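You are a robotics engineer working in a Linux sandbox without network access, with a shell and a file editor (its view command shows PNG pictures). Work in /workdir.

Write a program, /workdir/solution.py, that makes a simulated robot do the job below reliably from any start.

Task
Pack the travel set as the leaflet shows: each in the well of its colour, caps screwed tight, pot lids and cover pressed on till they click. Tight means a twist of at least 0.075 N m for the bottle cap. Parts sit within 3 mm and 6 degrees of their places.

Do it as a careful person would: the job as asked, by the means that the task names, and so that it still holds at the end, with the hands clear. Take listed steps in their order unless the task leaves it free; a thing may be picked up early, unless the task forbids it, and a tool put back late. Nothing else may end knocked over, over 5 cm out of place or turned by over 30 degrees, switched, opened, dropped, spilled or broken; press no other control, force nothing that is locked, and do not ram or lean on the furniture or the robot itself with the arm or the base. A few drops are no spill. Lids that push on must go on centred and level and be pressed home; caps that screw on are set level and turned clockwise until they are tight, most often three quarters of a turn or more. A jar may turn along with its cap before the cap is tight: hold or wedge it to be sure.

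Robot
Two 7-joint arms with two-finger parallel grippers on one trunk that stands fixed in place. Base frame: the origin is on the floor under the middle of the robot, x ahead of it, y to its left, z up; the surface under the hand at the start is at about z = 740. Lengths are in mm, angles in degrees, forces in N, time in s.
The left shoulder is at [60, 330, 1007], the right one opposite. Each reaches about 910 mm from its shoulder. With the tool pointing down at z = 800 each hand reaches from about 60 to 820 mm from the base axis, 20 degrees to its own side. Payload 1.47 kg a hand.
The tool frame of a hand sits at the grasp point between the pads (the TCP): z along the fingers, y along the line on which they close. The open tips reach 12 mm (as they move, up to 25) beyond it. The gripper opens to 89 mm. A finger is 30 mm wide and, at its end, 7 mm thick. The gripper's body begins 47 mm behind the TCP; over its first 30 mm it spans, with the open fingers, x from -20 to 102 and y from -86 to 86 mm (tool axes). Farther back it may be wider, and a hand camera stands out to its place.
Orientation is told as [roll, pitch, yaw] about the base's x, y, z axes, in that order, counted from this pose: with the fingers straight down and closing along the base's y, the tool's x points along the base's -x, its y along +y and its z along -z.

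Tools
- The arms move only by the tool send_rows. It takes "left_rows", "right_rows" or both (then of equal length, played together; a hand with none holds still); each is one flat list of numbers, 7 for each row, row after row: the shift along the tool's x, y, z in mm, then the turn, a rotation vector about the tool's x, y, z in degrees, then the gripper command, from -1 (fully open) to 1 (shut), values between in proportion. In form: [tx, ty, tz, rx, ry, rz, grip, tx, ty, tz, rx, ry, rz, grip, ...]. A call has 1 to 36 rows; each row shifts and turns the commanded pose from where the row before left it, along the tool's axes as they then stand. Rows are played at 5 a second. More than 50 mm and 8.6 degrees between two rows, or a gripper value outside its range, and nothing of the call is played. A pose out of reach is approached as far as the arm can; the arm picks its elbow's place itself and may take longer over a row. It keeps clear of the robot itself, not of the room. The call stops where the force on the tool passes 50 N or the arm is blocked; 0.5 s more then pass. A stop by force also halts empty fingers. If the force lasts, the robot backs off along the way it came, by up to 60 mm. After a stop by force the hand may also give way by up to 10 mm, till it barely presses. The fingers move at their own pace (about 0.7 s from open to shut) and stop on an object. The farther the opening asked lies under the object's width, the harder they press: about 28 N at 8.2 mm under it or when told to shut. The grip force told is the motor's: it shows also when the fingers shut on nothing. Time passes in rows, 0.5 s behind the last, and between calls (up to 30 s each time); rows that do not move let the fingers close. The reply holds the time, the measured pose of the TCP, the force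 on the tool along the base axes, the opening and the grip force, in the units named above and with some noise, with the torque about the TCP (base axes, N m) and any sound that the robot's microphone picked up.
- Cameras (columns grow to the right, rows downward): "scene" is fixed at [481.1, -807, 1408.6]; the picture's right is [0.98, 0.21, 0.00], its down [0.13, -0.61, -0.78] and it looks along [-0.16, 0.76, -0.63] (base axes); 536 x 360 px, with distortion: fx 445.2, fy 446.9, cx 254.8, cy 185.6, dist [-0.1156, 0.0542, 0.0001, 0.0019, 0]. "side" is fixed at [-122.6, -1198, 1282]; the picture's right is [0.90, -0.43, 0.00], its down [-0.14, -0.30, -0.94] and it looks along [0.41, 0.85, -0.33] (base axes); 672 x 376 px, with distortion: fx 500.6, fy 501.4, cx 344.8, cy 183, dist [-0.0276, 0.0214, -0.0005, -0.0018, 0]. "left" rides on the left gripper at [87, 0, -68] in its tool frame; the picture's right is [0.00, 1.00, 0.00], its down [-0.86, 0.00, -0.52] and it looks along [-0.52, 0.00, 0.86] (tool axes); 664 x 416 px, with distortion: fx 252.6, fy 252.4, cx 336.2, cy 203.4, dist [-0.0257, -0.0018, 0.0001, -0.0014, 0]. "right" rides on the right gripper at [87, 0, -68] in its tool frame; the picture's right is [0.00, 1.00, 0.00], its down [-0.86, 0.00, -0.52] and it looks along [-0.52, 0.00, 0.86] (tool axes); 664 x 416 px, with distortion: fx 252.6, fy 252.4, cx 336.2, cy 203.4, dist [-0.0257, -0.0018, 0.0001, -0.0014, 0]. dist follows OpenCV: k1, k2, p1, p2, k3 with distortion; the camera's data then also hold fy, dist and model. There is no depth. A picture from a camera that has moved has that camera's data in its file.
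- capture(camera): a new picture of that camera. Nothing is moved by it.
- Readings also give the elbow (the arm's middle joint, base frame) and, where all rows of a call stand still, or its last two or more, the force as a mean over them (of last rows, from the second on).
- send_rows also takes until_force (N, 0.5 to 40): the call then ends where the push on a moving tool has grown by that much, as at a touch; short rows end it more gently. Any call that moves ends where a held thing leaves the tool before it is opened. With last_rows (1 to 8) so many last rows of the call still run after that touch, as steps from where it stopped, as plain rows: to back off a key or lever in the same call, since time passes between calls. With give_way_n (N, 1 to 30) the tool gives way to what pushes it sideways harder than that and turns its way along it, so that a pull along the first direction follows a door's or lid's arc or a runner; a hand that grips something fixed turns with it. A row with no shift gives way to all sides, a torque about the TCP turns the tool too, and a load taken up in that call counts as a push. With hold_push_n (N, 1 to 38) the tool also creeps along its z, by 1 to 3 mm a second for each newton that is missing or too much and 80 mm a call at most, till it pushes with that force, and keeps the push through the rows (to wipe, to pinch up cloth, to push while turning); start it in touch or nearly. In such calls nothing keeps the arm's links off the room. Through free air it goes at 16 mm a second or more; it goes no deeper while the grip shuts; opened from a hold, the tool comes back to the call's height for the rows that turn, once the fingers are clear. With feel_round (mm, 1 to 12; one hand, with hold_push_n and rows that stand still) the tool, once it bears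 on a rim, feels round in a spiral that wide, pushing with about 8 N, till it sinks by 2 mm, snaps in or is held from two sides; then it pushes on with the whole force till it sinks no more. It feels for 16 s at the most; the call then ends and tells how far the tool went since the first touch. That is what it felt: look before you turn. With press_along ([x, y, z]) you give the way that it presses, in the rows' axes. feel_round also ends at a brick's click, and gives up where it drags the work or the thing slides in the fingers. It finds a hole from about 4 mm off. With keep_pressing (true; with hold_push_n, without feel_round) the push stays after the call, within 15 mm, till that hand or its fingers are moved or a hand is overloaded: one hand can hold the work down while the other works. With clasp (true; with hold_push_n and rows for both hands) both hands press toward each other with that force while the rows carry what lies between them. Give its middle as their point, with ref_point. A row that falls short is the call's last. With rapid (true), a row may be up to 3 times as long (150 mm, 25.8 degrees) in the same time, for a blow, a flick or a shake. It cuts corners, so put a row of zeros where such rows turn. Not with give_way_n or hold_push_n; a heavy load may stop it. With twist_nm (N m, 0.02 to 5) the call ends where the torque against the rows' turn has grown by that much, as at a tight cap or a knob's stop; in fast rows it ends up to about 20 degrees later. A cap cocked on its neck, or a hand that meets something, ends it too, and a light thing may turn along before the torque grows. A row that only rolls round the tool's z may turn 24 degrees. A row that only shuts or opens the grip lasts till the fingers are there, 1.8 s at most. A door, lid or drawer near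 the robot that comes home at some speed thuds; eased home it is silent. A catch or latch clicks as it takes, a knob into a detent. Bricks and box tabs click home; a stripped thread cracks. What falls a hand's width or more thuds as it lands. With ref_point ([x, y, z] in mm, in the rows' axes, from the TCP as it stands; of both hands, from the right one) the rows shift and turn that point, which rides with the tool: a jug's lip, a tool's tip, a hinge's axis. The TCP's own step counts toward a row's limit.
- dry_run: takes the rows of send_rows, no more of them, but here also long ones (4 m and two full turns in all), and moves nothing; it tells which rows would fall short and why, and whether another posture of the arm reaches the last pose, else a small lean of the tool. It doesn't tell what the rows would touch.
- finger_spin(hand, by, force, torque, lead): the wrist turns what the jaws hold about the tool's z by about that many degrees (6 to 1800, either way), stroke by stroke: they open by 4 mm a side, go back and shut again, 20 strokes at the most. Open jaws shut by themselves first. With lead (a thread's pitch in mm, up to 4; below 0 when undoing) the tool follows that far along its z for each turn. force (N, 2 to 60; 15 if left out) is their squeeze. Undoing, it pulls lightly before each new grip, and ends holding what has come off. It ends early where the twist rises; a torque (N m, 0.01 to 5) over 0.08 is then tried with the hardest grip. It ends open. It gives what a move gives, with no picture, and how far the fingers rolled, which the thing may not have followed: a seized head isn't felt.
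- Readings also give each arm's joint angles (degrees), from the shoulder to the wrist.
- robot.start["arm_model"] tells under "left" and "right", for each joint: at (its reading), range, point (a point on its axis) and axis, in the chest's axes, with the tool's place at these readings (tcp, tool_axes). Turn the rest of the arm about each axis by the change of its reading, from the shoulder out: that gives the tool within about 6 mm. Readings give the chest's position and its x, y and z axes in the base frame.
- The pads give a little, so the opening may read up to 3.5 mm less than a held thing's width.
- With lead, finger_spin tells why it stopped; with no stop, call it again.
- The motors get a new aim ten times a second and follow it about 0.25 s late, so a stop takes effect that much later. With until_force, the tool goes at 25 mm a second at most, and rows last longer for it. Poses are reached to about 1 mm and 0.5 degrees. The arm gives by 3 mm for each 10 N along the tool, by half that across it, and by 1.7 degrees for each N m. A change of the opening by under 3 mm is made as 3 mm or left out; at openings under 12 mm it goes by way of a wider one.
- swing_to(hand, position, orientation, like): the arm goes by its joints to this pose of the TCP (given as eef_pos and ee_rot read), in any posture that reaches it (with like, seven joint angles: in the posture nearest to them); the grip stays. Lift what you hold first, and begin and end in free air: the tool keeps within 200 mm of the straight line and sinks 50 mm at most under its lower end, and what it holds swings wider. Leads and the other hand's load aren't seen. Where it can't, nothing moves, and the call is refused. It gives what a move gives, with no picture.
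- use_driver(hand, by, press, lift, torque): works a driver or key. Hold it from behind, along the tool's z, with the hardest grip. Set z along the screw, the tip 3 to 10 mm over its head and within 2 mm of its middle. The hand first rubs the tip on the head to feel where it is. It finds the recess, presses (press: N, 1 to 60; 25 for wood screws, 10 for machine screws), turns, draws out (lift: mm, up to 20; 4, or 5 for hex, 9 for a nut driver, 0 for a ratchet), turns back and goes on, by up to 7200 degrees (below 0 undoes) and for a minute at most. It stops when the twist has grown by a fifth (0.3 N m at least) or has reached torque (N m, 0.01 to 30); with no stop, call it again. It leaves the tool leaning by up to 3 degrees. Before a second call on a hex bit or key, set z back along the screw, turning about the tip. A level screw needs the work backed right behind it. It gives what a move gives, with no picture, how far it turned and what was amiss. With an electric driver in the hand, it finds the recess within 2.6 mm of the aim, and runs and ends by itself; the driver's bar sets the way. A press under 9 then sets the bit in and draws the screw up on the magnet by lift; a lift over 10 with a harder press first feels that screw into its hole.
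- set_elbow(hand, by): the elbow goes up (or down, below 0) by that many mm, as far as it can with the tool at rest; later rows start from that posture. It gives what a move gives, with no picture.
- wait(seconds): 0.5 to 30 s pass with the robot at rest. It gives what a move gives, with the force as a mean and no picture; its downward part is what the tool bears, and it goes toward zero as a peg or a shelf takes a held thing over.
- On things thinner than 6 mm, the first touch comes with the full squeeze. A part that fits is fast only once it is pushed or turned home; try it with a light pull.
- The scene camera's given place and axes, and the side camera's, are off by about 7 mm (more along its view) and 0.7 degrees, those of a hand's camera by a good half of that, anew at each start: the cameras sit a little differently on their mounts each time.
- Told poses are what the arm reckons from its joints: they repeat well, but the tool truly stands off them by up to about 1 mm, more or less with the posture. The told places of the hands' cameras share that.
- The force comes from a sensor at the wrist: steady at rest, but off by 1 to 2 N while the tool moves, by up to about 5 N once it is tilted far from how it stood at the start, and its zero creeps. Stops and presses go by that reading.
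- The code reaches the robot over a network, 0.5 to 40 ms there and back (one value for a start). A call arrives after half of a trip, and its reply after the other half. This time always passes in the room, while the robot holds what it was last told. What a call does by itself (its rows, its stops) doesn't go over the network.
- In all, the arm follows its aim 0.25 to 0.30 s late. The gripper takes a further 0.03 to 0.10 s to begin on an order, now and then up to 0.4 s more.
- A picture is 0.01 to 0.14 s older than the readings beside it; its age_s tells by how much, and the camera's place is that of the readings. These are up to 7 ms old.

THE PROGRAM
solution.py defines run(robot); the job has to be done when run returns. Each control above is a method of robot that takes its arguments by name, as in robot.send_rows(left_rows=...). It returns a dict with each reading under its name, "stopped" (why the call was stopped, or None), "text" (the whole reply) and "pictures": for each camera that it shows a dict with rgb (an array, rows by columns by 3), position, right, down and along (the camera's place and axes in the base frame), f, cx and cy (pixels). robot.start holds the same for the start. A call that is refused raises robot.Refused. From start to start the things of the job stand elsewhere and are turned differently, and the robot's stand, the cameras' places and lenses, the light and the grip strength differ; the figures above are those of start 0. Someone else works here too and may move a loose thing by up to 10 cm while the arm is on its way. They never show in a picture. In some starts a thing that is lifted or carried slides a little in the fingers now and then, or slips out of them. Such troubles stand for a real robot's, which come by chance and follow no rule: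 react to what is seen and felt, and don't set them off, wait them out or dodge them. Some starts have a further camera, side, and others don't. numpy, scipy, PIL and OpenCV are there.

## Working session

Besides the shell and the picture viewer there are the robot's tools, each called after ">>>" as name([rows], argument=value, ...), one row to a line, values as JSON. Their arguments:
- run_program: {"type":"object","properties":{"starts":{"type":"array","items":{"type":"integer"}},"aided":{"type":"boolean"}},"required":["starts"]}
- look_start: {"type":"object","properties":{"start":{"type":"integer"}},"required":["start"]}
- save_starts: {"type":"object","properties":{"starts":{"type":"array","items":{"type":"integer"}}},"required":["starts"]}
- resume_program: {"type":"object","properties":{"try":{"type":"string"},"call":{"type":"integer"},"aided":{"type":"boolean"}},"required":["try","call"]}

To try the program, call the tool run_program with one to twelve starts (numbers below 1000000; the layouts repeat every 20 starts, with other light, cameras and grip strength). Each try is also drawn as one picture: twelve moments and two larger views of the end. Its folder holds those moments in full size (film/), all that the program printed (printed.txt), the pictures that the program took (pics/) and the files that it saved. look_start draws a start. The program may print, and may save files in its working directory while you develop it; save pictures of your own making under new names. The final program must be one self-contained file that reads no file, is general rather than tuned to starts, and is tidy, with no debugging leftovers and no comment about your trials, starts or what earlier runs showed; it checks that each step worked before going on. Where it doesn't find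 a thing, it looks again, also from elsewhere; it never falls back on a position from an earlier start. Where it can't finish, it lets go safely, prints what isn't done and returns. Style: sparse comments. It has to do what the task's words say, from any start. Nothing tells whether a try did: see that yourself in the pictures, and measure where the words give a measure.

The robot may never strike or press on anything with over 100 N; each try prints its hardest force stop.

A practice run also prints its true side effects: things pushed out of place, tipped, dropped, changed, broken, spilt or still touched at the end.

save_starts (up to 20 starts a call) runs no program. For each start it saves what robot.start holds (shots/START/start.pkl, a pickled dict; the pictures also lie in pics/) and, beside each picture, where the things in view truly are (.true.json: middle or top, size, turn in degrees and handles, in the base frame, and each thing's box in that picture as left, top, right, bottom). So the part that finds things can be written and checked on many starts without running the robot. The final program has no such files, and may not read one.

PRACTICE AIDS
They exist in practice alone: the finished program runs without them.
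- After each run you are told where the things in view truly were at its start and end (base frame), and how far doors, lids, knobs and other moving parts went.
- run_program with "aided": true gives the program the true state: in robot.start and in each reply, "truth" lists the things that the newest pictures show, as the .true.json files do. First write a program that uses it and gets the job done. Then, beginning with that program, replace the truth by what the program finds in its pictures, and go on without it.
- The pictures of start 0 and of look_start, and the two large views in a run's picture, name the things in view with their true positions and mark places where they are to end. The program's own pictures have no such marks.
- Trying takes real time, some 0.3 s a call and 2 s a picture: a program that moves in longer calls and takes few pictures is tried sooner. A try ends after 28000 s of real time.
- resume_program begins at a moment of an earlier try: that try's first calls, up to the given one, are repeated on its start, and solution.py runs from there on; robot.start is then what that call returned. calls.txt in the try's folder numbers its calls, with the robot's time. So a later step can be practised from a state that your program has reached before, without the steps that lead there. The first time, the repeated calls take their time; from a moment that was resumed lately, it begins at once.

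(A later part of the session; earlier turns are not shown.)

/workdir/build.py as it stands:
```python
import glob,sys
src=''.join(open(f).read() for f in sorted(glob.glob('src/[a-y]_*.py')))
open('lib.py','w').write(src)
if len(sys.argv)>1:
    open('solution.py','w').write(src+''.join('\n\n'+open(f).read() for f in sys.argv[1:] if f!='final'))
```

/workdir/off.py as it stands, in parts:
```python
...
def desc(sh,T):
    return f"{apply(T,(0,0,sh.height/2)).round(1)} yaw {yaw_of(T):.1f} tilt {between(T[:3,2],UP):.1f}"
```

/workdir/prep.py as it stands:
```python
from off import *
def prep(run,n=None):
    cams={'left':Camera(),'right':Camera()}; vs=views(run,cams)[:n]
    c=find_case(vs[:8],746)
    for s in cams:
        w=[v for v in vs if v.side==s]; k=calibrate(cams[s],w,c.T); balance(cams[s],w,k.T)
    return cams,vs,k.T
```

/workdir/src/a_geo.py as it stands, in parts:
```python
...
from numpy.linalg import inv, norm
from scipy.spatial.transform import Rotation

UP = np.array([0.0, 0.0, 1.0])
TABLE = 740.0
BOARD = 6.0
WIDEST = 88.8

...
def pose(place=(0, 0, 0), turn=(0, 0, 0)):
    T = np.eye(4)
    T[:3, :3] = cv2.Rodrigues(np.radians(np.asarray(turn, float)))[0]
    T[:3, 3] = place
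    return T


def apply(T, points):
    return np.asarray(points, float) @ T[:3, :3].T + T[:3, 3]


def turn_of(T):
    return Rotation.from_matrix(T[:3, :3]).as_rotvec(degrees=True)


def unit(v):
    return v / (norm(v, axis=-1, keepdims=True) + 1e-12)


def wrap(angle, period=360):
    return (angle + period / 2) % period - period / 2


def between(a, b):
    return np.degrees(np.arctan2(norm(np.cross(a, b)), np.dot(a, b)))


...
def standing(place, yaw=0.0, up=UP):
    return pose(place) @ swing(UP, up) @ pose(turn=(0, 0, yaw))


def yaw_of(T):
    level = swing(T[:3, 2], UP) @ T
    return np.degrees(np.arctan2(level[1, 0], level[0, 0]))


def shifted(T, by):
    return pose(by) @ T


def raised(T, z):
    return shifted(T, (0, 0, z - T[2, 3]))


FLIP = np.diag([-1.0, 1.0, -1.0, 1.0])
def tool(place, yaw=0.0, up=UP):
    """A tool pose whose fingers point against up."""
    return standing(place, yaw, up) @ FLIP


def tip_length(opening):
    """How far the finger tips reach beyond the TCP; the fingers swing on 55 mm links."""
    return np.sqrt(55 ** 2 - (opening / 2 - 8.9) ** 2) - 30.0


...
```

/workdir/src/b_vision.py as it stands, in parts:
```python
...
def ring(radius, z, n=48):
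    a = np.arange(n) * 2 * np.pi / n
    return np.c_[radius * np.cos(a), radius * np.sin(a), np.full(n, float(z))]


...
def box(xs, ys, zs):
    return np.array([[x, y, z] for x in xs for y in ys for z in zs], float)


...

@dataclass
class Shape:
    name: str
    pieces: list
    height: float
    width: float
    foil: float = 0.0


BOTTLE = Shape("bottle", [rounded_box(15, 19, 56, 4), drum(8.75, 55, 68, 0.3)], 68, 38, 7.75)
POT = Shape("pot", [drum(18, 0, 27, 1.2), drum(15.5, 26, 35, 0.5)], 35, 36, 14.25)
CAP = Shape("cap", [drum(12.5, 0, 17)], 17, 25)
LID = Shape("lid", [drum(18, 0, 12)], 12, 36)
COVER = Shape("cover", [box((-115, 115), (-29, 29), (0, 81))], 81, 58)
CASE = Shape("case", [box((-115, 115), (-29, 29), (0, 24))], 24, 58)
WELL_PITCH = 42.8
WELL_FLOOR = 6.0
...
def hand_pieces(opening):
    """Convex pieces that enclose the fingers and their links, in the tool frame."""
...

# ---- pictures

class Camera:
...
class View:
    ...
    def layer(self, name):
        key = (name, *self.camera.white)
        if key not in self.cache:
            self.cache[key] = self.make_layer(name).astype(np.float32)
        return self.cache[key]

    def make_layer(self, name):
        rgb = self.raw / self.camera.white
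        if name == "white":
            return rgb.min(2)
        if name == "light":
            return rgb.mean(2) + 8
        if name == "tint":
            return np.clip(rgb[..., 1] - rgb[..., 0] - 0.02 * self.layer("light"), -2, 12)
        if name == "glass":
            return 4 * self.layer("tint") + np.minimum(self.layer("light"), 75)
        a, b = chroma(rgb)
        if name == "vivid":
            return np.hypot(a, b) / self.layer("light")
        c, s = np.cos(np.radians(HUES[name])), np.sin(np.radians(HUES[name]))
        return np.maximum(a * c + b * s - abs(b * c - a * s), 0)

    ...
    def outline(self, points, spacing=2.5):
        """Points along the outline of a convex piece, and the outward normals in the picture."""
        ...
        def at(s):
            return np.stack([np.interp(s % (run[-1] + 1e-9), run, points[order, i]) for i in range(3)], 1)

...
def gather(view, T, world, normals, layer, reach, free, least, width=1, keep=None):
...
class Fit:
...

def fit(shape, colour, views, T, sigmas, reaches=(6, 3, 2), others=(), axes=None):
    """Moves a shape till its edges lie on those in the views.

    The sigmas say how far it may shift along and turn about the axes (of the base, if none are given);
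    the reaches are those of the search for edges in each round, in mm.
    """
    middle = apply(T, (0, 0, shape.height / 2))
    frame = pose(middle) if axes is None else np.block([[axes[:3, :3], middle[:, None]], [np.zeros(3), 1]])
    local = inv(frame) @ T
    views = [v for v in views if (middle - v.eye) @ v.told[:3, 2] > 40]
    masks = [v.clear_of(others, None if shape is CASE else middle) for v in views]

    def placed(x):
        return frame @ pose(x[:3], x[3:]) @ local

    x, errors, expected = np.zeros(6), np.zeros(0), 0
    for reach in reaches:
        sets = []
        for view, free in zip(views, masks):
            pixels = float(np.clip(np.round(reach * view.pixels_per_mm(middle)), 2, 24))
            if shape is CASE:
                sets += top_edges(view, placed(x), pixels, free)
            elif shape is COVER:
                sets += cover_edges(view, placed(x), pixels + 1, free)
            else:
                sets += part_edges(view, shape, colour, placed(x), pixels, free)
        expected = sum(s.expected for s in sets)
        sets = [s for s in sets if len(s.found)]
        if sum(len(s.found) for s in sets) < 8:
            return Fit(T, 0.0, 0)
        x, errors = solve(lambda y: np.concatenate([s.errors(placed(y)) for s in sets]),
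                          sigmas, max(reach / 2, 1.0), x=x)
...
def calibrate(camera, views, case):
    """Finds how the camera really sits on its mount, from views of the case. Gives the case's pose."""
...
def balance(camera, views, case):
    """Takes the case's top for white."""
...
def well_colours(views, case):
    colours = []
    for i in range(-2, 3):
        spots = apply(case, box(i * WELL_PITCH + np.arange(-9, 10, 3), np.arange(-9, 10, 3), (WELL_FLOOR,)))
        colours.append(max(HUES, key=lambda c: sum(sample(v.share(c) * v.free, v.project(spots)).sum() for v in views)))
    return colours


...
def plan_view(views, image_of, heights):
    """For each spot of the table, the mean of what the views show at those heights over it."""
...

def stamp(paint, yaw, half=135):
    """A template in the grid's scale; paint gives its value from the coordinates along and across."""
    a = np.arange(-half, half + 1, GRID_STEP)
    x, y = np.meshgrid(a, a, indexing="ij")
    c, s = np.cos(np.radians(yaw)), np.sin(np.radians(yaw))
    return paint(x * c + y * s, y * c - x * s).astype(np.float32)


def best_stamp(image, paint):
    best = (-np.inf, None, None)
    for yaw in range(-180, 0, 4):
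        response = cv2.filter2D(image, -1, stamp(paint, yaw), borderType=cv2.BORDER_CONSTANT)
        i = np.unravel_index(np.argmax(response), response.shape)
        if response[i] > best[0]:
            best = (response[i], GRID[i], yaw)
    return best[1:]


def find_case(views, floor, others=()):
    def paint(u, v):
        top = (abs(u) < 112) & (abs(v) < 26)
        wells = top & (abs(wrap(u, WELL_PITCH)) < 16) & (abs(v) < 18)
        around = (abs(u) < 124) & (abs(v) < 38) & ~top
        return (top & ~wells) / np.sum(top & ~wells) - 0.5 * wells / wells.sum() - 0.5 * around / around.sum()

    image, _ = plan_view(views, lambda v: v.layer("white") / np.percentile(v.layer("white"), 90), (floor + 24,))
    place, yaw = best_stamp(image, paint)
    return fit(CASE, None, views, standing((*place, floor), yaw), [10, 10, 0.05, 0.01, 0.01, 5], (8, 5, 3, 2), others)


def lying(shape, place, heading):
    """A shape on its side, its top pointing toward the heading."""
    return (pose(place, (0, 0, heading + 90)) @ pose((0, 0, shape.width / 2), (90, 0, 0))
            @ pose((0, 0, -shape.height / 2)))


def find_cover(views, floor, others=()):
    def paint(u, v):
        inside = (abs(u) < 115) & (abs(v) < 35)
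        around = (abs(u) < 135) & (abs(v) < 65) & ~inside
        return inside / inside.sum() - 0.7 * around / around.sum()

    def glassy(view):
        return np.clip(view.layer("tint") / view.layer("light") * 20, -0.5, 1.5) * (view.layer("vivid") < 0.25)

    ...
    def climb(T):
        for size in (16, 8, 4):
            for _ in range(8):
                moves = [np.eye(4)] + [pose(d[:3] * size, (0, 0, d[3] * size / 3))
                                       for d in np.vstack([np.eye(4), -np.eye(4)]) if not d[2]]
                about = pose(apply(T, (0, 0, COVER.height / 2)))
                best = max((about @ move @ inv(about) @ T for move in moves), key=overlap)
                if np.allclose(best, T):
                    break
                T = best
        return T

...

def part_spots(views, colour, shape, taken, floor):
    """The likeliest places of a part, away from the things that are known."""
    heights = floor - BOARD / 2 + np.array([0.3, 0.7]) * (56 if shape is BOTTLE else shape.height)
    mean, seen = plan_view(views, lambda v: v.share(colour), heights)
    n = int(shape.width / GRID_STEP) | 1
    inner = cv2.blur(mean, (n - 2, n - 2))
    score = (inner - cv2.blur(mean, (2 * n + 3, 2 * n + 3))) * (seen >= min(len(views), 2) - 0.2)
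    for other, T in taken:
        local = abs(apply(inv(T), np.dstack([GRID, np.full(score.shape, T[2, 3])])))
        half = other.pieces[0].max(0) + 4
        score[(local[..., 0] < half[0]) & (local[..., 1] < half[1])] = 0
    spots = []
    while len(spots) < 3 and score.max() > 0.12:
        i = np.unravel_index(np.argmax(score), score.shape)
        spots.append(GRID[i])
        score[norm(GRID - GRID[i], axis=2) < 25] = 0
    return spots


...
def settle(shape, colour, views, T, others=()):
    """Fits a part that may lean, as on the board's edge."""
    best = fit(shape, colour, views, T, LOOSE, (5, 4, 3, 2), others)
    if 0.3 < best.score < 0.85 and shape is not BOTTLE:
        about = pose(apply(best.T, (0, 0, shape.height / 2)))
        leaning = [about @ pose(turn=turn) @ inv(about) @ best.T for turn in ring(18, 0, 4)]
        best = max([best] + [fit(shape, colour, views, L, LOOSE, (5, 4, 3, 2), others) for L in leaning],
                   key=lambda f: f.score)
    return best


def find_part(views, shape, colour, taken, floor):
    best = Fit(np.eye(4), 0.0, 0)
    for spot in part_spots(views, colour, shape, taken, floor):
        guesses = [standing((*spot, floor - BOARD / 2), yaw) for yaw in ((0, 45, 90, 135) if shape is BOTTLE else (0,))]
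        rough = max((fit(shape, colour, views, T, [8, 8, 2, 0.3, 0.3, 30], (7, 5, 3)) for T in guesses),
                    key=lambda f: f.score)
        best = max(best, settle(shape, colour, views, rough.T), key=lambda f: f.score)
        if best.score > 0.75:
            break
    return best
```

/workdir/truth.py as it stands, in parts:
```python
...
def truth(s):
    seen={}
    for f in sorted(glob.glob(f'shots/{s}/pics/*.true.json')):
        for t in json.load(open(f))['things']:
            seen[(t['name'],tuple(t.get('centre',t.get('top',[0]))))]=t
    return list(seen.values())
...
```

```bash
cd /workdir && python - <<'E'
p='src/a_geo.py'; s=open(p).read()
s=s.replace("from scipy.spatial.transform","from scipy.spatial import ConvexHull\nfrom scipy.spatial.transform").replace("BOARD = 6.0\n","FLOOR = TABLE + 6.0\n")
open(p,'w').write(s)
p='src/b_vision.py'; s=open(p).read()
s=s.replace('''@dataclass
class Shape:
    name: str
    pieces: list
    height: float
    width: float
    foil: float = 0.0
''','''@dataclass(eq=False)
class Shape:
    name: str
    pieces: list
    height: float
    width: float
    foil: float = 0.0

    def __post_init__(self):
        skins = list(self.pieces)
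        for piece in self.pieces:
            grid = box(*[np.linspace(a, b, int((b - a) / 4) + 2) for a, b in zip(piece.min(0), piece.max(0))])
            planes = ConvexHull(piece).equations
            depth = (grid @ planes[:, :3].T + planes[:, 3]).max(1)
            skins.append(grid[(depth < 0.1) & (depth > -2)])
        self.skin = np.vstack(skins)

    def middle(self, T):
        return apply(T, (0, 0, self.height / 2))

    def lowest(self, T):
        return apply(T, np.vstack(self.pieces))[:, 2].min()
''')
s=s.replace('WELL_PITCH = 42.8','BOARD = Shape("board", [box((-150, 150), (-145, 145), (0, 6))], 6, 290)\nWELL_PITCH = 42.8')
s=s.replace("floor - BOARD / 2","TABLE + 3").replace("floor + ","FLOOR + ").replace(", floor), yaw",", FLOOR), yaw").replace(", floor, others",", others").replace(", taken, floor)",", taken)")
s=s.replace("middle = apply(T, (0, 0, shape.height / 2))","middle = shape.middle(T)").replace("pose(apply(T, (0, 0, COVER.height / 2)))","pose(COVER.middle(T))").replace("pose(apply(best.T, (0, 0, shape.height / 2)))","pose(shape.middle(best.T))")
s=s.replace('''        if name == "tint":''','''        if name == "dark":
            return -np.minimum(self.layer("light"), 100)
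        if name == "tint":''')
s=s.replace('''@dataclass
class Fit:''','''def board_edges(view, T, reach, free):
    world, normals, _ = view.outline(apply(T, BOARD.pieces[0]), 4)
    return [gather(view, T, world, normals, "dark", reach, free, 6)]


@dataclass
class Fit:''')
s=s.replace('''            elif shape is COVER:
''','''            elif shape is BOARD:
                sets += board_edges(view, placed(x), pixels, free)
            elif shape is COVER:
''')
s=s.replace('''def best_stamp(image, paint):
    best = (-np.inf, None, None)
    for yaw in range(-180, 0, 4):
        response = cv2.filter2D(image, -1, stamp(paint, yaw), borderType=cv2.BORDER_CONSTANT)''','''def best_stamp(image, paint, half=135, yaws=range(-180, 0, 4)):
    best = (-np.inf, None, None)
    for yaw in yaws:
        response = cv2.filter2D(image, -1, stamp(paint, yaw, half), borderType=cv2.BORDER_CONSTANT)''')
s=s.replace("def stamp(paint, yaw, half=135)","def stamp(paint, yaw, half)")
s=s.replace('''def lying(shape''','''def find_board(views):
    def paint(u, v):
        out = np.maximum(abs(u) - 150, abs(v) - 145)
        return np.where(abs(out) < 20, np.sign(out), 0)

    image, _ = plan_view(views, lambda v: np.minimum(v.layer("light"), 100) - 75, (FLOOR,))
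    place, yaw = best_stamp(image, paint, 240, range(-135, -45, 3))
    return fit(BOARD, None, views, standing((*place, TABLE), yaw), [10, 10, 0.05, 0.01, 0.01, 5], (10, 6, 3))


def lying(shape''')
s=s.replace('''def part_spots''','''def closed_end_first(views, T):
    """Turns the cover's pose over if its top is the open end: through that one sees a wall less."""
    def tint(view, *faces):
        mask = (view.free > 0) & (view.layer("vivid") < 0.25)
        for face, wanted in faces:
            painted = np.zeros(mask.shape, np.uint8)
            view.paint(painted, apply(T, face), 1, 1)
            mask &= (painted > 0) == wanted
        return max(np.median(view.layer("tint")[mask]), 0.5) if mask.sum() > 200 else np.nan

    rim, top = (box((-105, 105), (-24, 24), (z,)) for z in (0, 81))
    walls = [(box((-105, 105), (y,), (5, 76)), True) for y in (-29, 29)]
    votes = []
    for view in views:
        top_is_far = (view.eye - COVER.middle(T)) @ T[:3, 2] < 0
        far, near = (top, rim) if top_is_far else (rim, top)
        ratio = tint(view, (far, True), (near, False)) / tint(view, *walls)
        votes.append(np.log(ratio / 1.05) * (1 if top_is_far else -1))
    return T if np.nansum(votes) >= 0 else T @ pose((0, 0, COVER.height), (180, 0, 0))


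def part_spots''')
open(p,'w').write(s)
for p in ('v1.py','prep.py'):
    s=open(p).read().replace(",746)",")"); open(p,'w').write(s)
E
cat > src/c_arm.py <<'E'


# ---- arms

CLEAR = FLOOR + 100


class Trouble(Exception):
    """A step didn't work; it may be tried again after a new look."""


class Arm:
    def __init__(self, robot, side):
        self.robot, self.side = robot, side
        self.sign = 1 if side == "left" else -1
        self.shoulder = np.array([60.0, 330.0 * self.sign])
        self.camera = Camera()
        self.opening = WIDEST
        self.part = None
        self.in_hand = None
        self.sounds = []
        self.read(robot.start)

    def read(self, reply):
        self.at = pose(reply[self.side + "_eef_pos"])
        self.at[:3, :3] = Rotation.from_euler("xyz", reply[self.side + "_ee_rot"], degrees=True).as_matrix()
        self.at = self.at @ FLIP
        self.width = reply[self.side + "_grip_width"]
        self.force = np.array(reply[self.side + "_contact_force"])
        self.moment = np.array(reply[self.side + "_moment"])
        self.wrist = reply[self.side + "_joint angles"][6]
        self.sounds += [line for line in reply.get("text", "").splitlines() if line.startswith("heard")]

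    def neutral(self, T):
        """The yaw at which the wrist is in the middle of its range."""
        d = T[:2, 3] - self.shoulder
        return np.degrees(np.arctan2(d[1], d[0])) + 180 * self.sign

    def wrist_at(self, T):
        return wrap(yaw_of(T @ FLIP) - self.neutral(T))

    def path(self, targets, step=45.0, turn=8.0):
        """Poses along straight lines; the hand turns the way round that its wrist allows."""
        poses, A = [], self.at
        now = self.neutral(A) + self.sign * self.wrist
        yaw = now + wrap(yaw_of(A @ FLIP) - now)
        for B in targets:
            by = self.neutral(B) + self.wrist_at(B) - yaw
            if abs(wrap(by)) < 20:
                by = wrap(by)
            n = int(max(norm(B[:3, 3] - A[:3, 3]) / step, (abs(by) + between(A[:3, 2], B[:3, 2])) / turn)) + 1
            for s in np.arange(1, n + 1) / n:
                mix = A + (B - A) * s
                poses.append(tool(mix[:3, 3], yaw + by * s, -unit(mix[:3, 2])))
            A, yaw = B, yaw + by
        return poses

    def row(self, shift=(0, 0, 0), turn=(0, 0, 0)):
        return [*shift, *turn, float(np.clip(1 - 2 * self.opening / WIDEST, -1, 1))]

    def rows(self, poses):
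        steps = [inv(A) @ B for A, B in zip([self.at] + poses, poses)]
        return [self.row(D[:3, 3], turn_of(D)) for D in steps]

    def send(self, rows, **options):
        """Plays rows, and tells why they were stopped, if they were."""
        for i in range(0, len(rows), 36):
            reply = self.robot.send_rows(**{self.side + "_rows": np.ravel(rows[i:i + 36]).tolist()}, **options)
            self.read(reply)
            if self.part and self.width < self.held_width - 5:
                part, self.part = self.part, None
                part.T = self.at @ self.in_hand
                raise Trouble(f"the {part} slipped out of the fingers")
            if reply["stopped"]:
                return reply["stopped"]
        return None

    def reaches(self, targets):
        rows = self.rows(self.path(targets, 150, 30))
        reply = self.robot.dry_run(**{self.side + "_rows": np.ravel(rows[:36]).tolist()})
        return "fall short" not in reply["text"]

    def error(self, T):
        return norm(T[:3, 3] - self.at[:3, 3]), norm(turn_of(inv(self.at) @ T))

    def move(self, *targets, step=45.0, within=3.0):
        """Goes through free air, and corrects what is left of the way."""
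        for attempt in range(6):
            stopped = self.send(self.rows(self.path(targets, step)) + [self.row()])
            targets = targets[-1:]
            shift, turn = self.error(targets[0])
            if stopped and (shift > 3 or turn > 3):
                raise Trouble(f"the {self.side} arm was stopped on its way")
            if shift < within and turn < within * 0.8 or attempt and shift > 15:
                break
        if shift > max(within, 2) or turn > 3:
            raise Trouble(f"the {self.side} arm can't reach its place")

    def feel(self, T, force, step=3.0):
        """Goes on till it touches something, and tells how much of the way was left."""
        self.send(self.rows(self.path([T], step)), until_force=force)
        return (T[:3, 3] - self.at[:3, 3]) @ T[:3, 2]

    def grip(self, opening):
        self.opening = min(opening, WIDEST)
        self.send([self.row()])

    def take(self, part, width):
        self.grip(0)
        if abs(self.width - width + 1) > 4:
            raise Trouble(f"the fingers missed the {part}")
        self.part, self.held_width = part, self.width
        self.in_hand = inv(self.at) @ part.T
        self.in_hand[1, 3] -= part.shape.middle(self.in_hand)[1]

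    def release(self, margin=5):
        if self.part:
            self.part.T = self.at @ self.in_hand
        self.part = None
        self.grip(self.width + 2 * margin)

    def relax(self):
        """Takes the push off the tool."""
        for _ in range(5):
            if self.force[2] < 1.5:
                break
            self.send([self.row((0, 0, -0.3 * self.force[2])), self.row(), self.row()])

    def over(self, T):
        """The pose over T at which the hand and its load are above everything on the table."""
        lowest = apply(T, np.vstack(hand_pieces(self.width)))[:, 2].min()
        if self.part:
            lowest = min(lowest, self.part.shape.lowest(T @ self.in_hand))
        return shifted(T, (0, 0, max(CLEAR - lowest, 0)))

    def route(self, T):
        return [self.over(self.at), self.over(T)]

    def travel(self, T, within=3.0):
        self.move(*self.route(T), within=within)

    def park(self):
        rest = tool((310, 480 * self.sign, 1020), 200 * self.sign)
        if self.error(rest)[0] > 20:
            self.travel(rest, 10)

    def view(self, reply):
        return View(reply["pictures"][self.side], self.camera, self.at, self.width)

    def look(self):
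        reply = self.robot.capture(camera=self.side)
        return self.view(reply)

    def look_from(self, T):
        """A view from there, in a list; the list is empty where the arm can't go there."""
        if not self.reaches(self.route(T)):
            return []
        self.travel(T, 12)
        return [self.look()]


def hand_gap(hand, opening, points):
    """How far the hand stays from the points."""
    half, tip = opening / 2, tip_length(opening)
    p = apply(inv(hand), points[norm(points - hand[:3, 3], axis=1) < 220])
    blocks = [(-15, 15, half + 7, tip), (-15, 15, half + 13, tip - 8), (-20, 20, half + 25, tip - 36),
              (-20, 20, half + 43, tip - 52), (-37, 105, 55, -47), (-62, 0, 20, -72)]
    gap = 50.0
    for back, front, side, end in blocks:
        out = np.c_[np.maximum(back - p[:, 0], p[:, 0] - front), abs(p[:, 1]) - side, p[:, 2] - end]
        gap = min(gap, np.min(norm(np.maximum(out, 0), axis=1) + np.minimum(out.max(1), 0), initial=gap))
    return gap
E
cat > src/d_job.py <<'E'


# ---- the job

@dataclass(eq=False)
class Part:
    shape: Shape
    colour: str = None
    well: int = 0
    base: "Part" = None
    T: np.ndarray = None
    stage: int = 0

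    def __str__(self):
        return f"{self.colour} {self.shape.name}" if self.colour else self.shape.name


LOOSE_STAGE, SET, DONE = range(3)

# over the part's underside: where the finger tips hold it; over the case's: where it rests when set down,
# where it ends up, and where it is stopped if it misses
GRIP_HEIGHT = {BOTTLE: 32, POT: 15, CAP: 5, LID: 2.5, COVER: 56}
SET_HEIGHT = {BOTTLE: 6, POT: 6, CAP: 68, LID: 35.2, COVER: 14}
HOME_HEIGHT = {BOTTLE: 6, POT: 6, CAP: 62.3, LID: 34, COVER: 6.5}
MISS_HEIGHT = {BOTTLE: 24, POT: 24, CAP: 74, LID: 41, COVER: 24}
TIGHT = 0.11


def leaning(T):
    return between(T[:3, 2], UP)


class Job:
    def __init__(self, robot):
        self.arms = [Arm(robot, "left"), Arm(robot, "right")]
        self.first_views = [arm.view(robot.start) for arm in self.arms if arm.side in robot.start["pictures"]]
        self.case = self.board = None
        self.cover = Part(COVER)
        self.parts = []

    # what is where

    def seat(self, part, heights):
        return self.case @ pose((part.well * WELL_PITCH, 0, heights[part.shape]))

    def where(self, part):
        if part.stage == LOOSE_STAGE:
            return part.T
        return self.seat(part, SET_HEIGHT if part.stage == SET else HOME_HEIGHT)

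    def things(self, but=(), cover=False):
        parts = [p for p in self.parts + [self.cover] * cover if p not in but and p.T is not None]
        held = {arm.part: arm.at @ arm.in_hand for arm in self.arms if arm.part}
        return [(p.shape, held[p] if p in held else self.where(p)) for p in parts]

    def obstacles(self, part):
        things = self.things([part], cover=True) + [(CASE, self.case)]
        rise = np.arange(0, 270, 8.0)
        leaflet = [[self.board[0, 3] + 165 + z * 0.72, self.board[1, 3] + y, TABLE + z]
                   for z in rise for y in range(-330, 331, 10)]
        return np.vstack([apply(T, shape.skin) for shape, T in things] + [leaflet])

    def ground(self, points):
        local = abs(apply(inv(self.board), points))
        return np.where((local[..., 0] < 152) & (local[..., 1] < 147), FLOOR, TABLE)

    def other(self, arm):
        return self.arms[arm is self.arms[0]]

    def overview(self, yaws=(100, 180, 270), shift=0):
        views = []
        for arm in self.arms:
            arm.travel(tool((400 + shift, 190 * arm.sign - 40, 1040), yaws[0] * arm.sign), 12)
        for arm in self.arms:
            for yaw in yaws:
                views += arm.look_from(tool((400 + shift, 190 * arm.sign - 40, 1040), yaw * arm.sign))
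        return views

    def close_views(self, arm, middle, slants=((270, 20), (180, 10), (90, 20), (90, -20)), distance=230):
        self.other(arm).park()
        views = []
        for yaw, pitch in slants:
            turn = pose(turn=(0, 0, yaw * arm.sign)) @ pose(turn=(0, pitch, 0)) @ FLIP
            views += arm.look_from(shifted(turn, middle - apply(turn, (87 - 0.33 * distance, 0, 0.94 * distance - 68))))
        return views

    def set_up(self):
        for shift in (0, 80, -60):
            views = self.first_views + self.overview(shift=shift)
            found = find_case(views)
            if found.score > 0.15:
                break
        else:
            raise Trouble("the case wasn't found")
        self.first_views = []
        for arm in self.arms:
            close = self.close_views(arm, apply(found.T, (0, 0, 24)))
            own = [v for v in views if v.camera is arm.camera] + close
            fitted = calibrate(arm.camera, own, found.T)
            if not fitted.good:
                fitted = calibrate(arm.camera, close, find_case(close).T)
            if not fitted.good:
                raise Trouble("the case couldn't be measured")
            balance(arm.camera, own, fitted.T)
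            views += close
        self.case = fitted.T
        self.board = find_board(views).T
        colours = well_colours(views, self.case)
        if len(set(colours)) < 5:
            raise Trouble("the wells' colours couldn't be told")
        for shape, top, wells in ((BOTTLE, CAP, (-2, 0, 2)), (POT, LID, (-1, 1))):
            bases = [Part(shape, colours[i + 2], i) for i in wells]
            self.parts += bases + [Part(top, p.colour, p.well, p) for p in bases]
        self.find_loose(views)

    def find_loose(self, views):
        self.views = views
        taken = [(CASE, self.case)]
        for part in self.parts:
            if part.stage == LOOSE_STAGE and not any(arm.part is part for arm in self.arms):
                base = [(part.base.shape, part.base.T)] if part.base and part.base.T is not None else []
                found = find_part(views, part.shape, part.colour, taken + base)
                part.T = found.T if found.good else None
        if self.cover.stage == LOOSE_STAGE and not any(arm.part is self.cover for arm in self.arms):
            found = find_cover(views)
            self.cover.T = found.T if found.score > 0.4 else None

    def survey(self, attempt=0):
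        views = self.overview(((100, 180, 270), (290, 210, 130, 50))[attempt % 2], (0, 70, -70)[attempt % 3])
        self.measure_case(views)
        self.find_loose(views)

    def measure_case(self, views, search=True):
        others = self.things()
        found = fit(CASE, None, views, self.case, [5, 5, 0.03, 0.01, 0.01, 3], (6, 3, 2), others)
        if not found.good and search:
            found = find_case(views)
            flipped = found.T @ pose(turn=(0, 0, 180))
            self.case = min((found.T, flipped), key=lambda T: between(T[:3, 0], self.case[:3, 0]))
            return self.measure_case(views, False)
        if found.good:
            self.case = raised(found.T, FLOOR)
        return found.good

    def see_case(self, arm, hand_of):
        """Takes the hand over the case, following the case if that was moved. Gives the view from there."""
        self.other(arm).park()
        for _ in range(4):
            arm.travel(hand_of())
            view = arm.look()
            if self.measure_case([view], False) and norm((hand_of() - arm.at)[:2, 3]) < 12:
                return view
            high = shifted(arm.at, (0, 0, 120))
            views = arm.look_from(high) + arm.look_from(tool(high[:3, 3], arm.neutral(high)))
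            if not self.measure_case(views):
                self.measure_case(self.overview())
                self.other(arm).park()
        raise Trouble("the case was lost from view")

    # taking

    def grasps(self, part):
        """Ways to take an upright part, the best first: the arm, its pose, the part's width and the opening."""
        shape, T = part.shape, part.T
        up = T[:3, 2] if leaning(T) > 6 else UP
        centre = shape.middle(T) - up * shape.height / 2
        obstacles, options = self.obstacles(part), []
        for turn in range(0, 360, {BOTTLE: 90, COVER: 180}.get(shape, 15)):
            width = 30 if shape is BOTTLE and turn % 180 else shape.width
            frame = standing(centre, yaw_of(T) + turn, up)
            hand = frame @ pose((-32 if shape is COVER else 0, 0, GRIP_HEIGHT[shape] + tip_length(width))) @ FLIP
            for margin in (7, 4):
                half = width / 2
                tips = apply(hand, box((-15, 0, 15), (-half - margin - 7, -half, half, half + margin + 7),
                                       (tip_length(width),)))
                lift = max(np.max(self.ground(tips) + 1.5 - tips[:, 2]), 0)
                lifted = hand @ pose((0, 0, -lift))
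                gap = hand_gap(lifted, width + 2 * margin, obstacles)
                for arm in self.arms:
                    wrist, far = abs(arm.wrist_at(hand)), norm(hand[:2, 3] - arm.shoulder)
                    cost = 2 * lift - min(gap, 8) - margin / 2 + wrist / 60 + max(wrist - 130, 0) / 3 + far / 100
                    if gap > 0.5 and wrist < 165:
                        options.append((cost, arm, lifted, width, width + 2 * margin))
        return [option[1:] for option in sorted(options, key=lambda option: option[0])]

    def choose(self, options):
        refused = {arm: [] for arm in self.arms}
        for option in options:
            arm, hand = option[:2]
            if len(refused[arm]) < 8 and all(norm(turn_of(inv(T) @ hand)) > 25 for T in refused[arm]):
                self.other(arm).park()
                if arm.reaches(arm.route(self.above(hand)) + [hand]):
                    return option
                refused[arm].append(hand)
        raise Trouble("no hand can get at it")

    @staticmethod
    def above(hand):
        return hand @ pose((0, 0, -45))

    def recheck(self, part, view):
        """Refines a loose part's pose with a close view; false if it isn't there any more."""
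        others = self.things([part])
        sigmas = [4, 4, 0.3, 0.3, 0.3, 4]
        near = fit(part.shape, part.colour, [view], part.T, sigmas, (5, 3, 2), others)
        if near.score < 0.55 or near.count < 20:
            return False
        both = fit(part.shape, part.colour, self.views + [view] * 3, near.T, [3, 3, 2, 10, 10, 5], (3, 2))
        agree = norm(part.shape.middle(both.T) - part.shape.middle(near.T)) < 2 and both.good
        part.T = both.T if agree else near.T
        return True

    def pick(self, part):
        arm, hand, width, opening = self.choose(self.grasps(part))
        arm.opening = WIDEST
        arm.travel(self.above(hand))
        if not self.recheck(part, arm.look()):
            raise Trouble(f"the {part} isn't where it was")
        options = [o for o in self.grasps(part) if o[0] is arm and norm(turn_of(inv(o[1]) @ hand)) < 14]
        if not options:
            raise Trouble(f"there is no room round the {part}")
        _, hand, width, opening = options[0]
        arm.opening = opening
        entry = hand @ pose((0, 0, GRIP_HEIGHT[part.shape] - part.shape.height - 6))
        arm.move(self.above(hand) if self.above(hand)[2, 3] > entry[2, 3] else entry, entry, step=20, within=0.5)
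        if arm.feel(hand, 4, 5) > 2.5:
            raise Trouble(f"the fingers met something at the {part}")
        arm.move(hand, within=0.6)
        if part.shape in (POT, CAP, LID):
            part.T = standing(part.T[:3, 3], yaw_of(hand @ FLIP), part.T[:3, 2])
        arm.take(part, width)
        self.level_in_hand(arm)
        arm.move(shifted(arm.at, (0, 0, 20)), step=10)
        return arm

    @staticmethod
    def level_in_hand(arm):
        """The flat pads turn what they hold so that it lies along them."""
        shape, T = arm.part.shape, arm.in_hand
        middle = shape.middle(T)
        up = unit(T[:3, 2] * [1, 0, 1])
        side = np.array([0.0, 1.0, 0.0])
        axes = np.stack([np.cross(side, up), side, up], 1)
        quarter = round(turn_of(np.block([[axes.T @ T[:3, :3], np.zeros((3, 1))], [np.zeros(3), 1]]))[2] / 90) * 90
        frame = pose(middle)
        frame[:3, :3] = axes
        arm.in_hand = frame @ pose((0, 0, -shape.height / 2), (0, 0, quarter))

    # setting down

    def check_hold(self, arm, view):
        """Measures how the part lies in the fingers; it may have slid."""
        part = arm.part
        T = arm.at @ arm.in_hand
        sigmas = [4, 0.15, 2, 0.1, 6, 0.1]
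        found = fit(part.shape, part.colour, [view], T, sigmas, (3, 2, 1), axes=arm.at)
        if found.score < 0.8:
            guesses = [arm.at @ pose((x, 0, z)) @ arm.in_hand for x, z in ((0, 0), (6, 0), (-6, 0), (0, 6), (0, -6))]
            found = max([found] + [fit(part.shape, part.colour, [view], G, [8, 0.15, 8, 0.1, 15, 0.1], (8, 5, 3, 2, 1),
                                       axes=arm.at) for G in guesses], key=lambda f: f.score)
        if found.score > 0.5:
            arm.in_hand = inv(arm.at) @ found.T
        return found.score > 0.5

    def hand_for(self, arm, seat):
        hands = [seat @ pose(turn=(0, 0, turn)) @ inv(arm.in_hand) for turn in (0, 180)]
        return min(hands, key=lambda T: abs(arm.wrist_at(T)))

    def base_offset(self, part, view):
        """How far the bottle or pot stands from the middle of its well."""
        if not part.base:
            return np.zeros(3)
        home = self.where(part.base)
        found = fit(part.base.shape, part.colour, [view], home, [1, 1, 0.05, 0.05, 0.05, 0.5], (3, 2),
                    self.things([part.base]))
        offset = (found.T - home)[:3, 3] * [1, 1, 0]
        return np.clip(offset, -0.8, 0.8) if found.good else np.zeros(3)

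    def put_in(self, arm, part):
        shape = part.shape
        depth = MISS_HEIGHT[shape] - SET_HEIGHT[shape]
        for nudge in np.vstack([np.zeros((2, 3)), ring(1.5, 0, 4), ring(3, 0, 4)]):
            view = self.see_case(arm, lambda: self.hand_for(arm, self.seat(part, SET_HEIGHT)))
            self.check_hold(arm, view)
            hand = self.hand_for(arm, shifted(self.seat(part, SET_HEIGHT), self.base_offset(part, view) + nudge))
            tips = apply(hand, np.vstack(hand_pieces(arm.width)))[:, 2].min()
            short = max(self.case[2, 3] + 25.2 - tips, -2)
            arm.move(arm.over(hand), within=1.0)
            arm.move(shifted(hand, (0, 0, depth + 5)), step=15, within=0.4)
            arm.feel(shifted(hand, (0, 0, short)), 4, 2)
            left = arm.at[2, 3] - hand[2, 3]
            if left < depth - (3 if shape is not POT else 5):
                arm.release()
                part.stage = SET if shape in (CAP, LID, COVER) else DONE
                arm.move(arm.over(arm.at), step=25)
                return
        raise Trouble(f"the {part} doesn't go in")

    def confirm(self, arm, part):
        """Looks whether the part sits in its place."""
        view = arm.look()
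        self.measure_case([view], False)
        seat = self.where(part)
        found = fit(part.shape, part.colour, [view], seat, [3, 3, 1, 4, 4, 3], (4, 3, 2), self.things([part]))
        return found

    # closing

    def screw(self, arm, cap):
        self.see_case(arm, lambda: self.hand_at(arm, self.seat(cap, SET_HEIGHT), GRIP_HEIGHT[CAP] + 1, 25, 110))
        sunk = 0.0
        for stroke in range(7):
            hand = self.hand_at(arm, self.seat(cap, SET_HEIGHT), GRIP_HEIGHT[CAP] + 1 - sunk, 25, 110)
            arm.opening = 35
            if stroke:
                hand[:2, 3] = axis
                arm.move(hand, within=0.5)
            else:
                arm.move(shifted(hand, (0, 0, 18)), step=20, within=0.5)
                if arm.feel(hand, 4) > 2.5:
                    raise Trouble(f"the fingers met something at the {cap}")
            axis = hand[:2, 3].copy()
            arm.grip(0)
            if abs(arm.width - 24) > 3.5:
                raise Trouble(f"the fingers missed the {cap}")
            zero, before = arm.moment[2], arm.wrist
            arm.send([arm.row()] * 2, hold_push_n=8)
            stopped = arm.send([arm.row(turn=(0, 0, 10))] * 22, hold_push_n=8, twist_nm=0.04)
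            sunk = min(sunk + abs(arm.wrist - before) / 120, 5.7)
            tight = bool(stopped) and self.tighten(arm, zero)
            arm.relax()
            arm.grip(35)
            if tight:
                arm.move(arm.over(arm.at), step=25)
                cap.stage = DONE
                return
        raise Trouble(f"the {cap} doesn't get tight")

    @staticmethod
    def tighten(arm, zero):
        for _ in range(14):
            arm.send([arm.row()] * 3, hold_push_n=12)
            twist = arm.moment[2] - zero
            if twist > TIGHT:
                return True
            if -arm.sign * arm.wrist > 160:
                break
            arm.send([arm.row(turn=(0, 0, 1.5 if twist > 0.06 else 3))] * 2, hold_push_n=12)
        return False

    @staticmethod
    def hand_at(arm, T, height, opening, wrist):
        place = apply(T, (0, 0, height + tip_length(opening)))
        return tool(place, arm.neutral(pose(place)) + wrist)

    def press(self, arm, part):
        shape = part.shape
        opening = 12 if shape is LID else 30
        top = self.seat(part, HOME_HEIGHT) @ pose((0, 0, shape.height + tip_length(opening)))
        hand = min((top @ pose(turn=(0, 0, turn)) @ FLIP for turn in (0, 180)), key=lambda T: abs(arm.wrist_at(T)))
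        arm.opening = opening
        arm.travel(shifted(hand, (0, 0, 30)))
        arm.move(shifted(hand, (0, 0, MISS_HEIGHT[shape] - HOME_HEIGHT[shape] + 5)), step=20, within=0.5)
        arm.feel(shifted(hand, (0, 0, -3)), 3, 2)
        zero = arm.force[2]
        for _ in range(30):
            if any("snap" in s or "click" in s for s in arm.sounds) and arm.at[2, 3] - hand[2, 3] < 2:
                part.stage = DONE
                break
            if arm.force[2] - zero > 34:
                break
            back = inv(arm.at) @ raised(hand, arm.at[2, 3])
            arm.send([arm.row(back[:3, 3] * 0.7 + [0, 0, 2], turn_of(back) * 0.5), arm.row(), arm.row()])
        arm.relax()
        arm.move(arm.over(arm.at), step=25)
        if part.stage != DONE:
            raise Trouble(f"the {part} doesn't click")

    # the cover

    def study_cover(self):
        middle = COVER.middle(self.cover.T)
        arm = min(self.arms, key=lambda a: norm(middle[:2] - a.shoulder))
        arm.opening = WIDEST
        views = self.close_views(arm, middle, ((90, 10), (180, 0), (270, 10), (20, -10)), 300)
        found = find_cover(views)
        if not found.good:
            raise Trouble("the cover couldn't be measured")
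        self.views = views
        self.cover.T = closed_end_first(views, found.T) if leaning(found.T) > 45 else found.T

    # the whole

    def pack(self, part):
        if part.T is None:
            raise Trouble(f"the {part} wasn't found")
        if part is self.cover:
            self.study_cover()
            if leaning(part.T) > 45:
                raise Trouble("the cover lies")
        arm = self.pick(part)
        arm.sounds.clear()
        self.put_in(arm, part)
        self.confirm(arm, part)
        if part.shape is CAP:
            self.screw(arm, part)
            self.confirm(arm, part)
        elif part.shape in (LID, COVER):
            self.press(arm, part)
            self.confirm(arm, part)

    def let_go(self):
        for arm in self.arms:
            arm.relax()
            if not arm.part:
                arm.grip(max(arm.opening, arm.width + 10))
            arm.move(arm.over(arm.at), within=10)

    def work(self):
        self.set_up()
        for part in self.parts + [self.cover]:
            for attempt in range(3):
                try:
                    self.pack(part)
                    break
                except Trouble as trouble:
                    print(trouble)
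                    self.let_go()
                    self.survey(attempt)
            else:
                raise Trouble(f"gave up on the {part}")


def run(robot):
    job = Job(robot)
    try:
        job.work()
    except (Trouble, robot.Refused) as trouble:
        print("Not done:", trouble)
    for arm in job.arms:
        arm.park()
E
cat > dev.py <<'E'
import sys as _sys, time as _time
_L=open('log.txt','w'); _N=[0,0.0]
def _log(*a): print(f"[{_N[0]} {_N[1]:.0f}s]",*a,file=_L,flush=True)
def _d(sh,T): return f"{sh.middle(T).round(1)} y{yaw_of(T):.1f} t{leaning(T):.1f}"
_fit=fit
def fit(shape,colour,views,T,*a,**k):
    f=_fit(shape,colour,views,T,*a,**k); who=_sys._getframe(1).f_code.co_name
    if who not in ('<listcomp>','<genexpr>','find_part','settle','find_cover'):
        ax=k.get('axes'); d=shape.middle(f.T)-shape.middle(T); r=turn_of(f.T@inv(T))
        if ax is not None: d=d@ax[:3,:3]; r=r@ax[:3,:3]
        _log('   fit',who,colour or '',shape.name,len(views),_d(shape,f.T),'d',d.round(1),r.round(1),f"s{f.score:.2f} n{f.count}")
    return f
def _wrap(cls,name,post):
    o=getattr(cls,name)
    def w(self,*a,**k):
        r=o(self,*a,**k); post(self,r,*a); return r
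    setattr(cls,name,w)
_wrap(Arm,'feel',lambda s,r,*a:_log('   feel',_sys._getframe(2).f_code.co_name,s.side,s.at[:3,3].round(1),f"left {r:.1f}",s.force))
_wrap(Arm,'take',lambda s,r,*a:_log('   take',s.part,s.side,f"w{s.width} yaw {yaw_of(s.at@FLIP):.0f} j7 {s.wrist}",s.part.shape.middle(s.in_hand).round(1)))
_wrap(Job,'find_loose',lambda s,r,*a:[_log('   found',p,None if p.T is None else _d(p.shape,p.T)) for p in s.parts+[s.cover] if p.stage==0])
_ti=Trouble.__init__
def _t(self,*a): _log('TROUBLE',*a); _ti(self,*a)
Trouble.__init__=_t
_pack=Job.pack
def _p(self,part): _log('PACK',part); return _pack(self,part)
Job.pack=_p
class _Proxy:
    def __init__(s,r): s.r=r; s.start=r.start; s.Refused=r.Refused; s.f=open('calls_full.txt','w')
    def __getattr__(s,n):
        def call(**k):
            o=getattr(s.r,n)(**k); _N[0]+=1; _N[1]=o.get('clock',_N[1])
            side='left' if 'left_rows' in k or k.get('camera')=='left' else 'right'
            fr=_sys._getframe(1); names=[]
            while fr and len(names)<4: names.append(fr.f_code.co_name); fr=fr.f_back
            heard=[l for l in o['text'].splitlines() if l.startswith('heard')]
            if n=='dry_run':
                line=o['text'][:200]
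                if 'short' in line: _log('   dry',side,names[2],line[line.find('('):])
            else: line=f"{o[side+'_eef_pos']} {o[side+'_ee_rot']} F{o[side+'_contact_force']} M{o[side+'_moment']} w{o[side+'_grip_width']} f{o[side+'_finger_force']} j{o[side+'_joint angles']} {o['stopped'] or ''} {heard or ''}"
            print(_N[0],n,side,'<'.join(names[1:]),line,file=s.f,flush=True)
            if heard: _log('   ',heard,names[1:])
            if o['stopped'] and 'until_force' not in k: _log('   stop',names[1:],o['stopped'][:150],o[side+'_moment'])
            return o
        return call
_run=run
def run(robot):
    _run(_Proxy(robot)); _log('END')
E
python build.py dev.py && python -c "import solution" && cat > v3.py <<'E'
from prep import *
for run in ('011_start0','011_start2','012_start5','012_start8','012_start9','012_start10'):
    cams,vs,case=prep(run); f=find_board(vs); t=[t for t in truth(int(run.split('start')[1])) if 'board' in t['name']][0]
    c=find_cover(vs)
    print(desc(BOARD,f.T),round(f.score,2),t['centre'],t['yaw'], closed_end_first(vs,c.T)[:3,2].round(1))
E
python v3.py; rm -f log.txt
```

```text
[ 385.2 -116.1  742.6] yaw -90.4 tilt 0.0 0.65 [384.0, -116.0, 743.0] -90.0 [-0.  0.  1.]
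[311.6  36.  742.7] yaw -90.0 tilt 0.0 0.51 [378.0, 35.0, 743.0] -90.0 [ 1.  -0.1  0. ]
[ 429.1 -114.3  742.6] yaw -89.9 tilt 0.0 0.58 [428.0, -115.0, 743.0] -90.0 [ 0. -0.  1.]
[428.7 -64.9 742.6] yaw -89.9 tilt 0.0 0.57 [428.0, -65.0, 743.0] -90.0 [1. 0. 0.]
[429.4 -14.9 742.7] yaw -90.1 tilt 0.0 0.49 [428.0, -15.0, 743.0] -90.0 [-0.  0.  1.]
[482.7 -52.1 742.6] yaw -86.9 tilt 0.0 0.6 [482.0, -52.0, 743.0] -87.0 [-0.  0.  1.]
```

>>> run_program(starts=[0])

```text
start 0: the program crashed; ended at 8 s after 5 calls; force stops 0; side effects: none; picture: runs/013_start0/film.png
truly, at the start (base frame, mm): travel case middle [409.0, -116.0, 758.0], turned -90.0 degrees; travel bottle middle [452.0, -349.0, 774.0], turned 74.0 degrees; cream pot middle [314.0, 3.0, 763.0], turned -113.0 degrees; travel bottle middle [330.0, -56.0, 780.0], turned -90.0 degrees; cream pot middle [316.0, -196.0, 763.0], turned -33.0 degrees; travel bottle middle [329.0, -116.0, 780.0], turned -90.0 degrees; bottle cap middle [344.0, 100.0, 748.0], turned -47.0 degrees; pot lid middle [246.0, 89.0, 746.0], turned 144.0 degrees; bottle cap middle [255.0, -347.0, 748.0], turned 33.0 degrees; pot lid middle [243.0, 8.0, 752.0], turned 105.0 degrees; bottle cap middle [266.0, -175.0, 754.0], turned -90.0 degrees; case cover middle [496.0, -117.0, 786.0], turned -90.0 degrees; black work board middle [384.0, -116.0, 743.0], turned -90.0 degrees; travel leaflet middle [693.0, -18.0, 873.0], turned -92.0 degrees
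truly, at the end (base frame, mm): travel case middle [409.0, -116.0, 758.0], turned -90.0 degrees; travel bottle middle [452.0, -349.0, 774.0], turned 74.0 degrees; cream pot middle [314.0, 3.0, 763.0], turned -113.0 degrees; travel bottle middle [330.0, -56.0, 780.0], turned -90.0 degrees; cream pot middle [316.0, -196.0, 763.0], turned -33.0 degrees; travel bottle middle [329.0, -116.0, 780.0], turned -90.0 degrees; bottle cap middle [344.0, 100.0, 748.0], turned -47.0 degrees; pot lid middle [246.0, 89.0, 746.0], turned 144.0 degrees; bottle cap middle [255.0, -347.0, 748.0], turned 33.0 degrees; pot lid middle [243.0, 8.0, 752.0], turned 105.0 degrees; bottle cap middle [266.0, -175.0, 754.0], turned -90.0 degrees; case cover middle [496.0, -117.0, 786.0], turned -90.0 degrees; black work board middle [384.0, -116.0, 743.0], turned -90.0 degrees; travel leaflet middle [693.0, -18.0, 873.0], turned -92.0 degrees
Traceback (most recent call last):
  File "solution.py", line 1302, in run
    _run(_Proxy(robot)); _log('END')
    ~~~~^^^^^^^^^^^^^^^
  File "solution.py", line 1249, in run
    job.work()
    ~~~~~~~~^^
  File "solution.py", line 1232, in work
    self.set_up()
    ~~~~~~~~~~~^^
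  File "solution.py", line 901, in set_up
    views = self.first_views + self.overview(shift=shift)
                               ~~~~~~~~~~~~~^^^^^^^^^^^^^
  File "solution.py", line 888, in overview
    views += arm.look_from(tool((400 + shift, 190 * arm.sign - 40, 1040), yaw * arm.sign))
             ~~~~~~~~~~~~~^^^^^^^^^^^^^^^^^^^^^^^^^^^^^^^^^^^^^^^^^^^^^^^^^^^^^^^^^^^^^^^^
  File "solution.py", line 799, in look_from
    return [self.look()]
            ~~~~~~~~~^^
  File "solution.py", line 791, in look
    reply = self.robot.capture(camera=self.side)
  File "solution.py", line 1294, in call
    else: line=f"{o[side+'_eef_pos']} {o[side+'_ee_rot']} F{o[side+'_contact_force']} M{o[side+'_moment']} w{o[side+'_grip_width']} f{o[side+'_finger_force']} j{o[side+'_joint angles']} {o['stopped'] or ''} {heard or ''}"
                  ~^^^^^^^^^^^^^^^^^
KeyError: 'left_eef_pos'
```

```bash
cd /workdir && python - <<'E'
p='dev.py'; s=open(p).read()
s=s.replace("            else: line=f","            elif n=='capture': line=''\n            else: line=f")
open(p,'w').write(s)
p='src/b_vision.py'; s=open(p).read()
s=s.replace('''        return np.where(abs(out) < 20, np.sign(out), 0)
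''','''        return np.where(abs(out) < 12, np.sign(out), 0)
''').replace('''lambda v: np.minimum(v.layer("light"), 100) - 75, (FLOOR,))''','''lambda v: np.clip(v.layer("light"), 60, 95) - 78, (FLOOR,))''')
open(p,'w').write(s)
E
python build.py dev.py; python v3.py; wc -l src/*
```

```text
[ 385.2 -116.1  742.6] yaw -90.4 tilt 0.0 0.65 [384.0, -116.0, 743.0] -90.0 [-0.  0.  1.]
[378.9  36.4 742.6] yaw -90.0 tilt 0.0 0.55 [378.0, 35.0, 743.0] -90.0 [ 1.  -0.1  0. ]
[ 429.1 -114.3  742.6] yaw -89.9 tilt 0.0 0.58 [428.0, -115.0, 743.0] -90.0 [ 0. -0.  1.]
[428.7 -64.9 742.6] yaw -89.9 tilt 0.0 0.57 [428.0, -65.0, 743.0] -90.0 [1. 0. 0.]
[429.4 -14.9 742.7] yaw -90.1 tilt 0.0 0.49 [428.0, -15.0, 743.0] -90.0 [-0.  0.  1.]
[482.7 -52.1 742.6] yaw -86.9 tilt 0.0 0.6 [482.0, -52.0, 743.0] -87.0 [-0.  0.  1.]
   89 src/a_geo.py
  551 src/b_vision.py
  172 src/c_arm.py
  441 src/d_job.py
 1253 total
```

>>> run_program(starts=[0])

```text
start 0: the program ran to its end; ended at 810 s after 612 calls; force stops 0; side effects: none; picture: runs/014_start0/film.png
truly, at the start (base frame, mm): travel case middle [409.0, -116.0, 758.0], turned -90.0 degrees; travel bottle middle [452.0, -349.0, 774.0], turned 74.0 degrees; cream pot middle [314.0, 3.0, 763.0], turned -113.0 degrees; travel bottle middle [330.0, -56.0, 780.0], turned -90.0 degrees; cream pot middle [316.0, -196.0, 763.0], turned -33.0 degrees; travel bottle middle [329.0, -116.0, 780.0], turned -90.0 degrees; bottle cap middle [344.0, 100.0, 748.0], turned -47.0 degrees; pot lid middle [246.0, 89.0, 746.0], turned 144.0 degrees; bottle cap middle [255.0, -347.0, 748.0], turned 33.0 degrees; pot lid middle [243.0, 8.0, 752.0], turned 105.0 degrees; bottle cap middle [266.0, -175.0, 754.0], turned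 -90.0 degrees; case cover middle [496.0, -117.0, 786.0], turned -90.0 degrees; black work board middle [384.0, -116.0, 743.0], turned -90.0 degrees; travel leaflet middle [693.0, -18.0, 873.0], turned -92.0 degrees
truly, at the end (base frame, mm): travel case middle [413.0, -106.0, 758.0], turned -88.0 degrees; travel bottle middle [410.0, -19.0, 786.0], turned 92.0 degrees; cream pot middle [412.0, -62.0, 769.0], turned -73.0 degrees; travel bottle middle [413.0, -105.0, 786.0], turned -88.0 degrees; cream pot middle [414.0, -148.0, 769.0], turned -1.0 degrees; travel bottle middle [415.0, -192.0, 786.0], turned -91.0 degrees; bottle cap middle [410.0, -19.0, 817.0], turned -95.0 degrees; pot lid middle [412.0, -62.0, 786.0], turned 108.0 degrees; bottle cap middle [413.0, -105.0, 817.0], turned 133.0 degrees; pot lid middle [414.0, -148.0, 786.0], turned 76.0 degrees; bottle cap middle [415.0, -192.0, 817.0], turned -17.0 degrees; case cover middle [413.0, -106.0, 792.0], turned -88.0 degrees; yellow t-shirt middle [332.0, -602.0, 763.0], its own corners (two of the hem, then the upper outer ends) [[243.0, -622.0, 742.0], [313.0, -681.0, 755.0], [388.0, -690.0, 751.0], [297.0, -501.0, 741.0]], the middle of its top edge [439.0, -635.0, 754.0], 24% lying open; folded white t-shirt middle [568.0, -614.0, 770.0], turned -89.0 degrees; folded teal t-shirt middle [575.0, -608.0, 750.0], turned -91.0 degrees
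```

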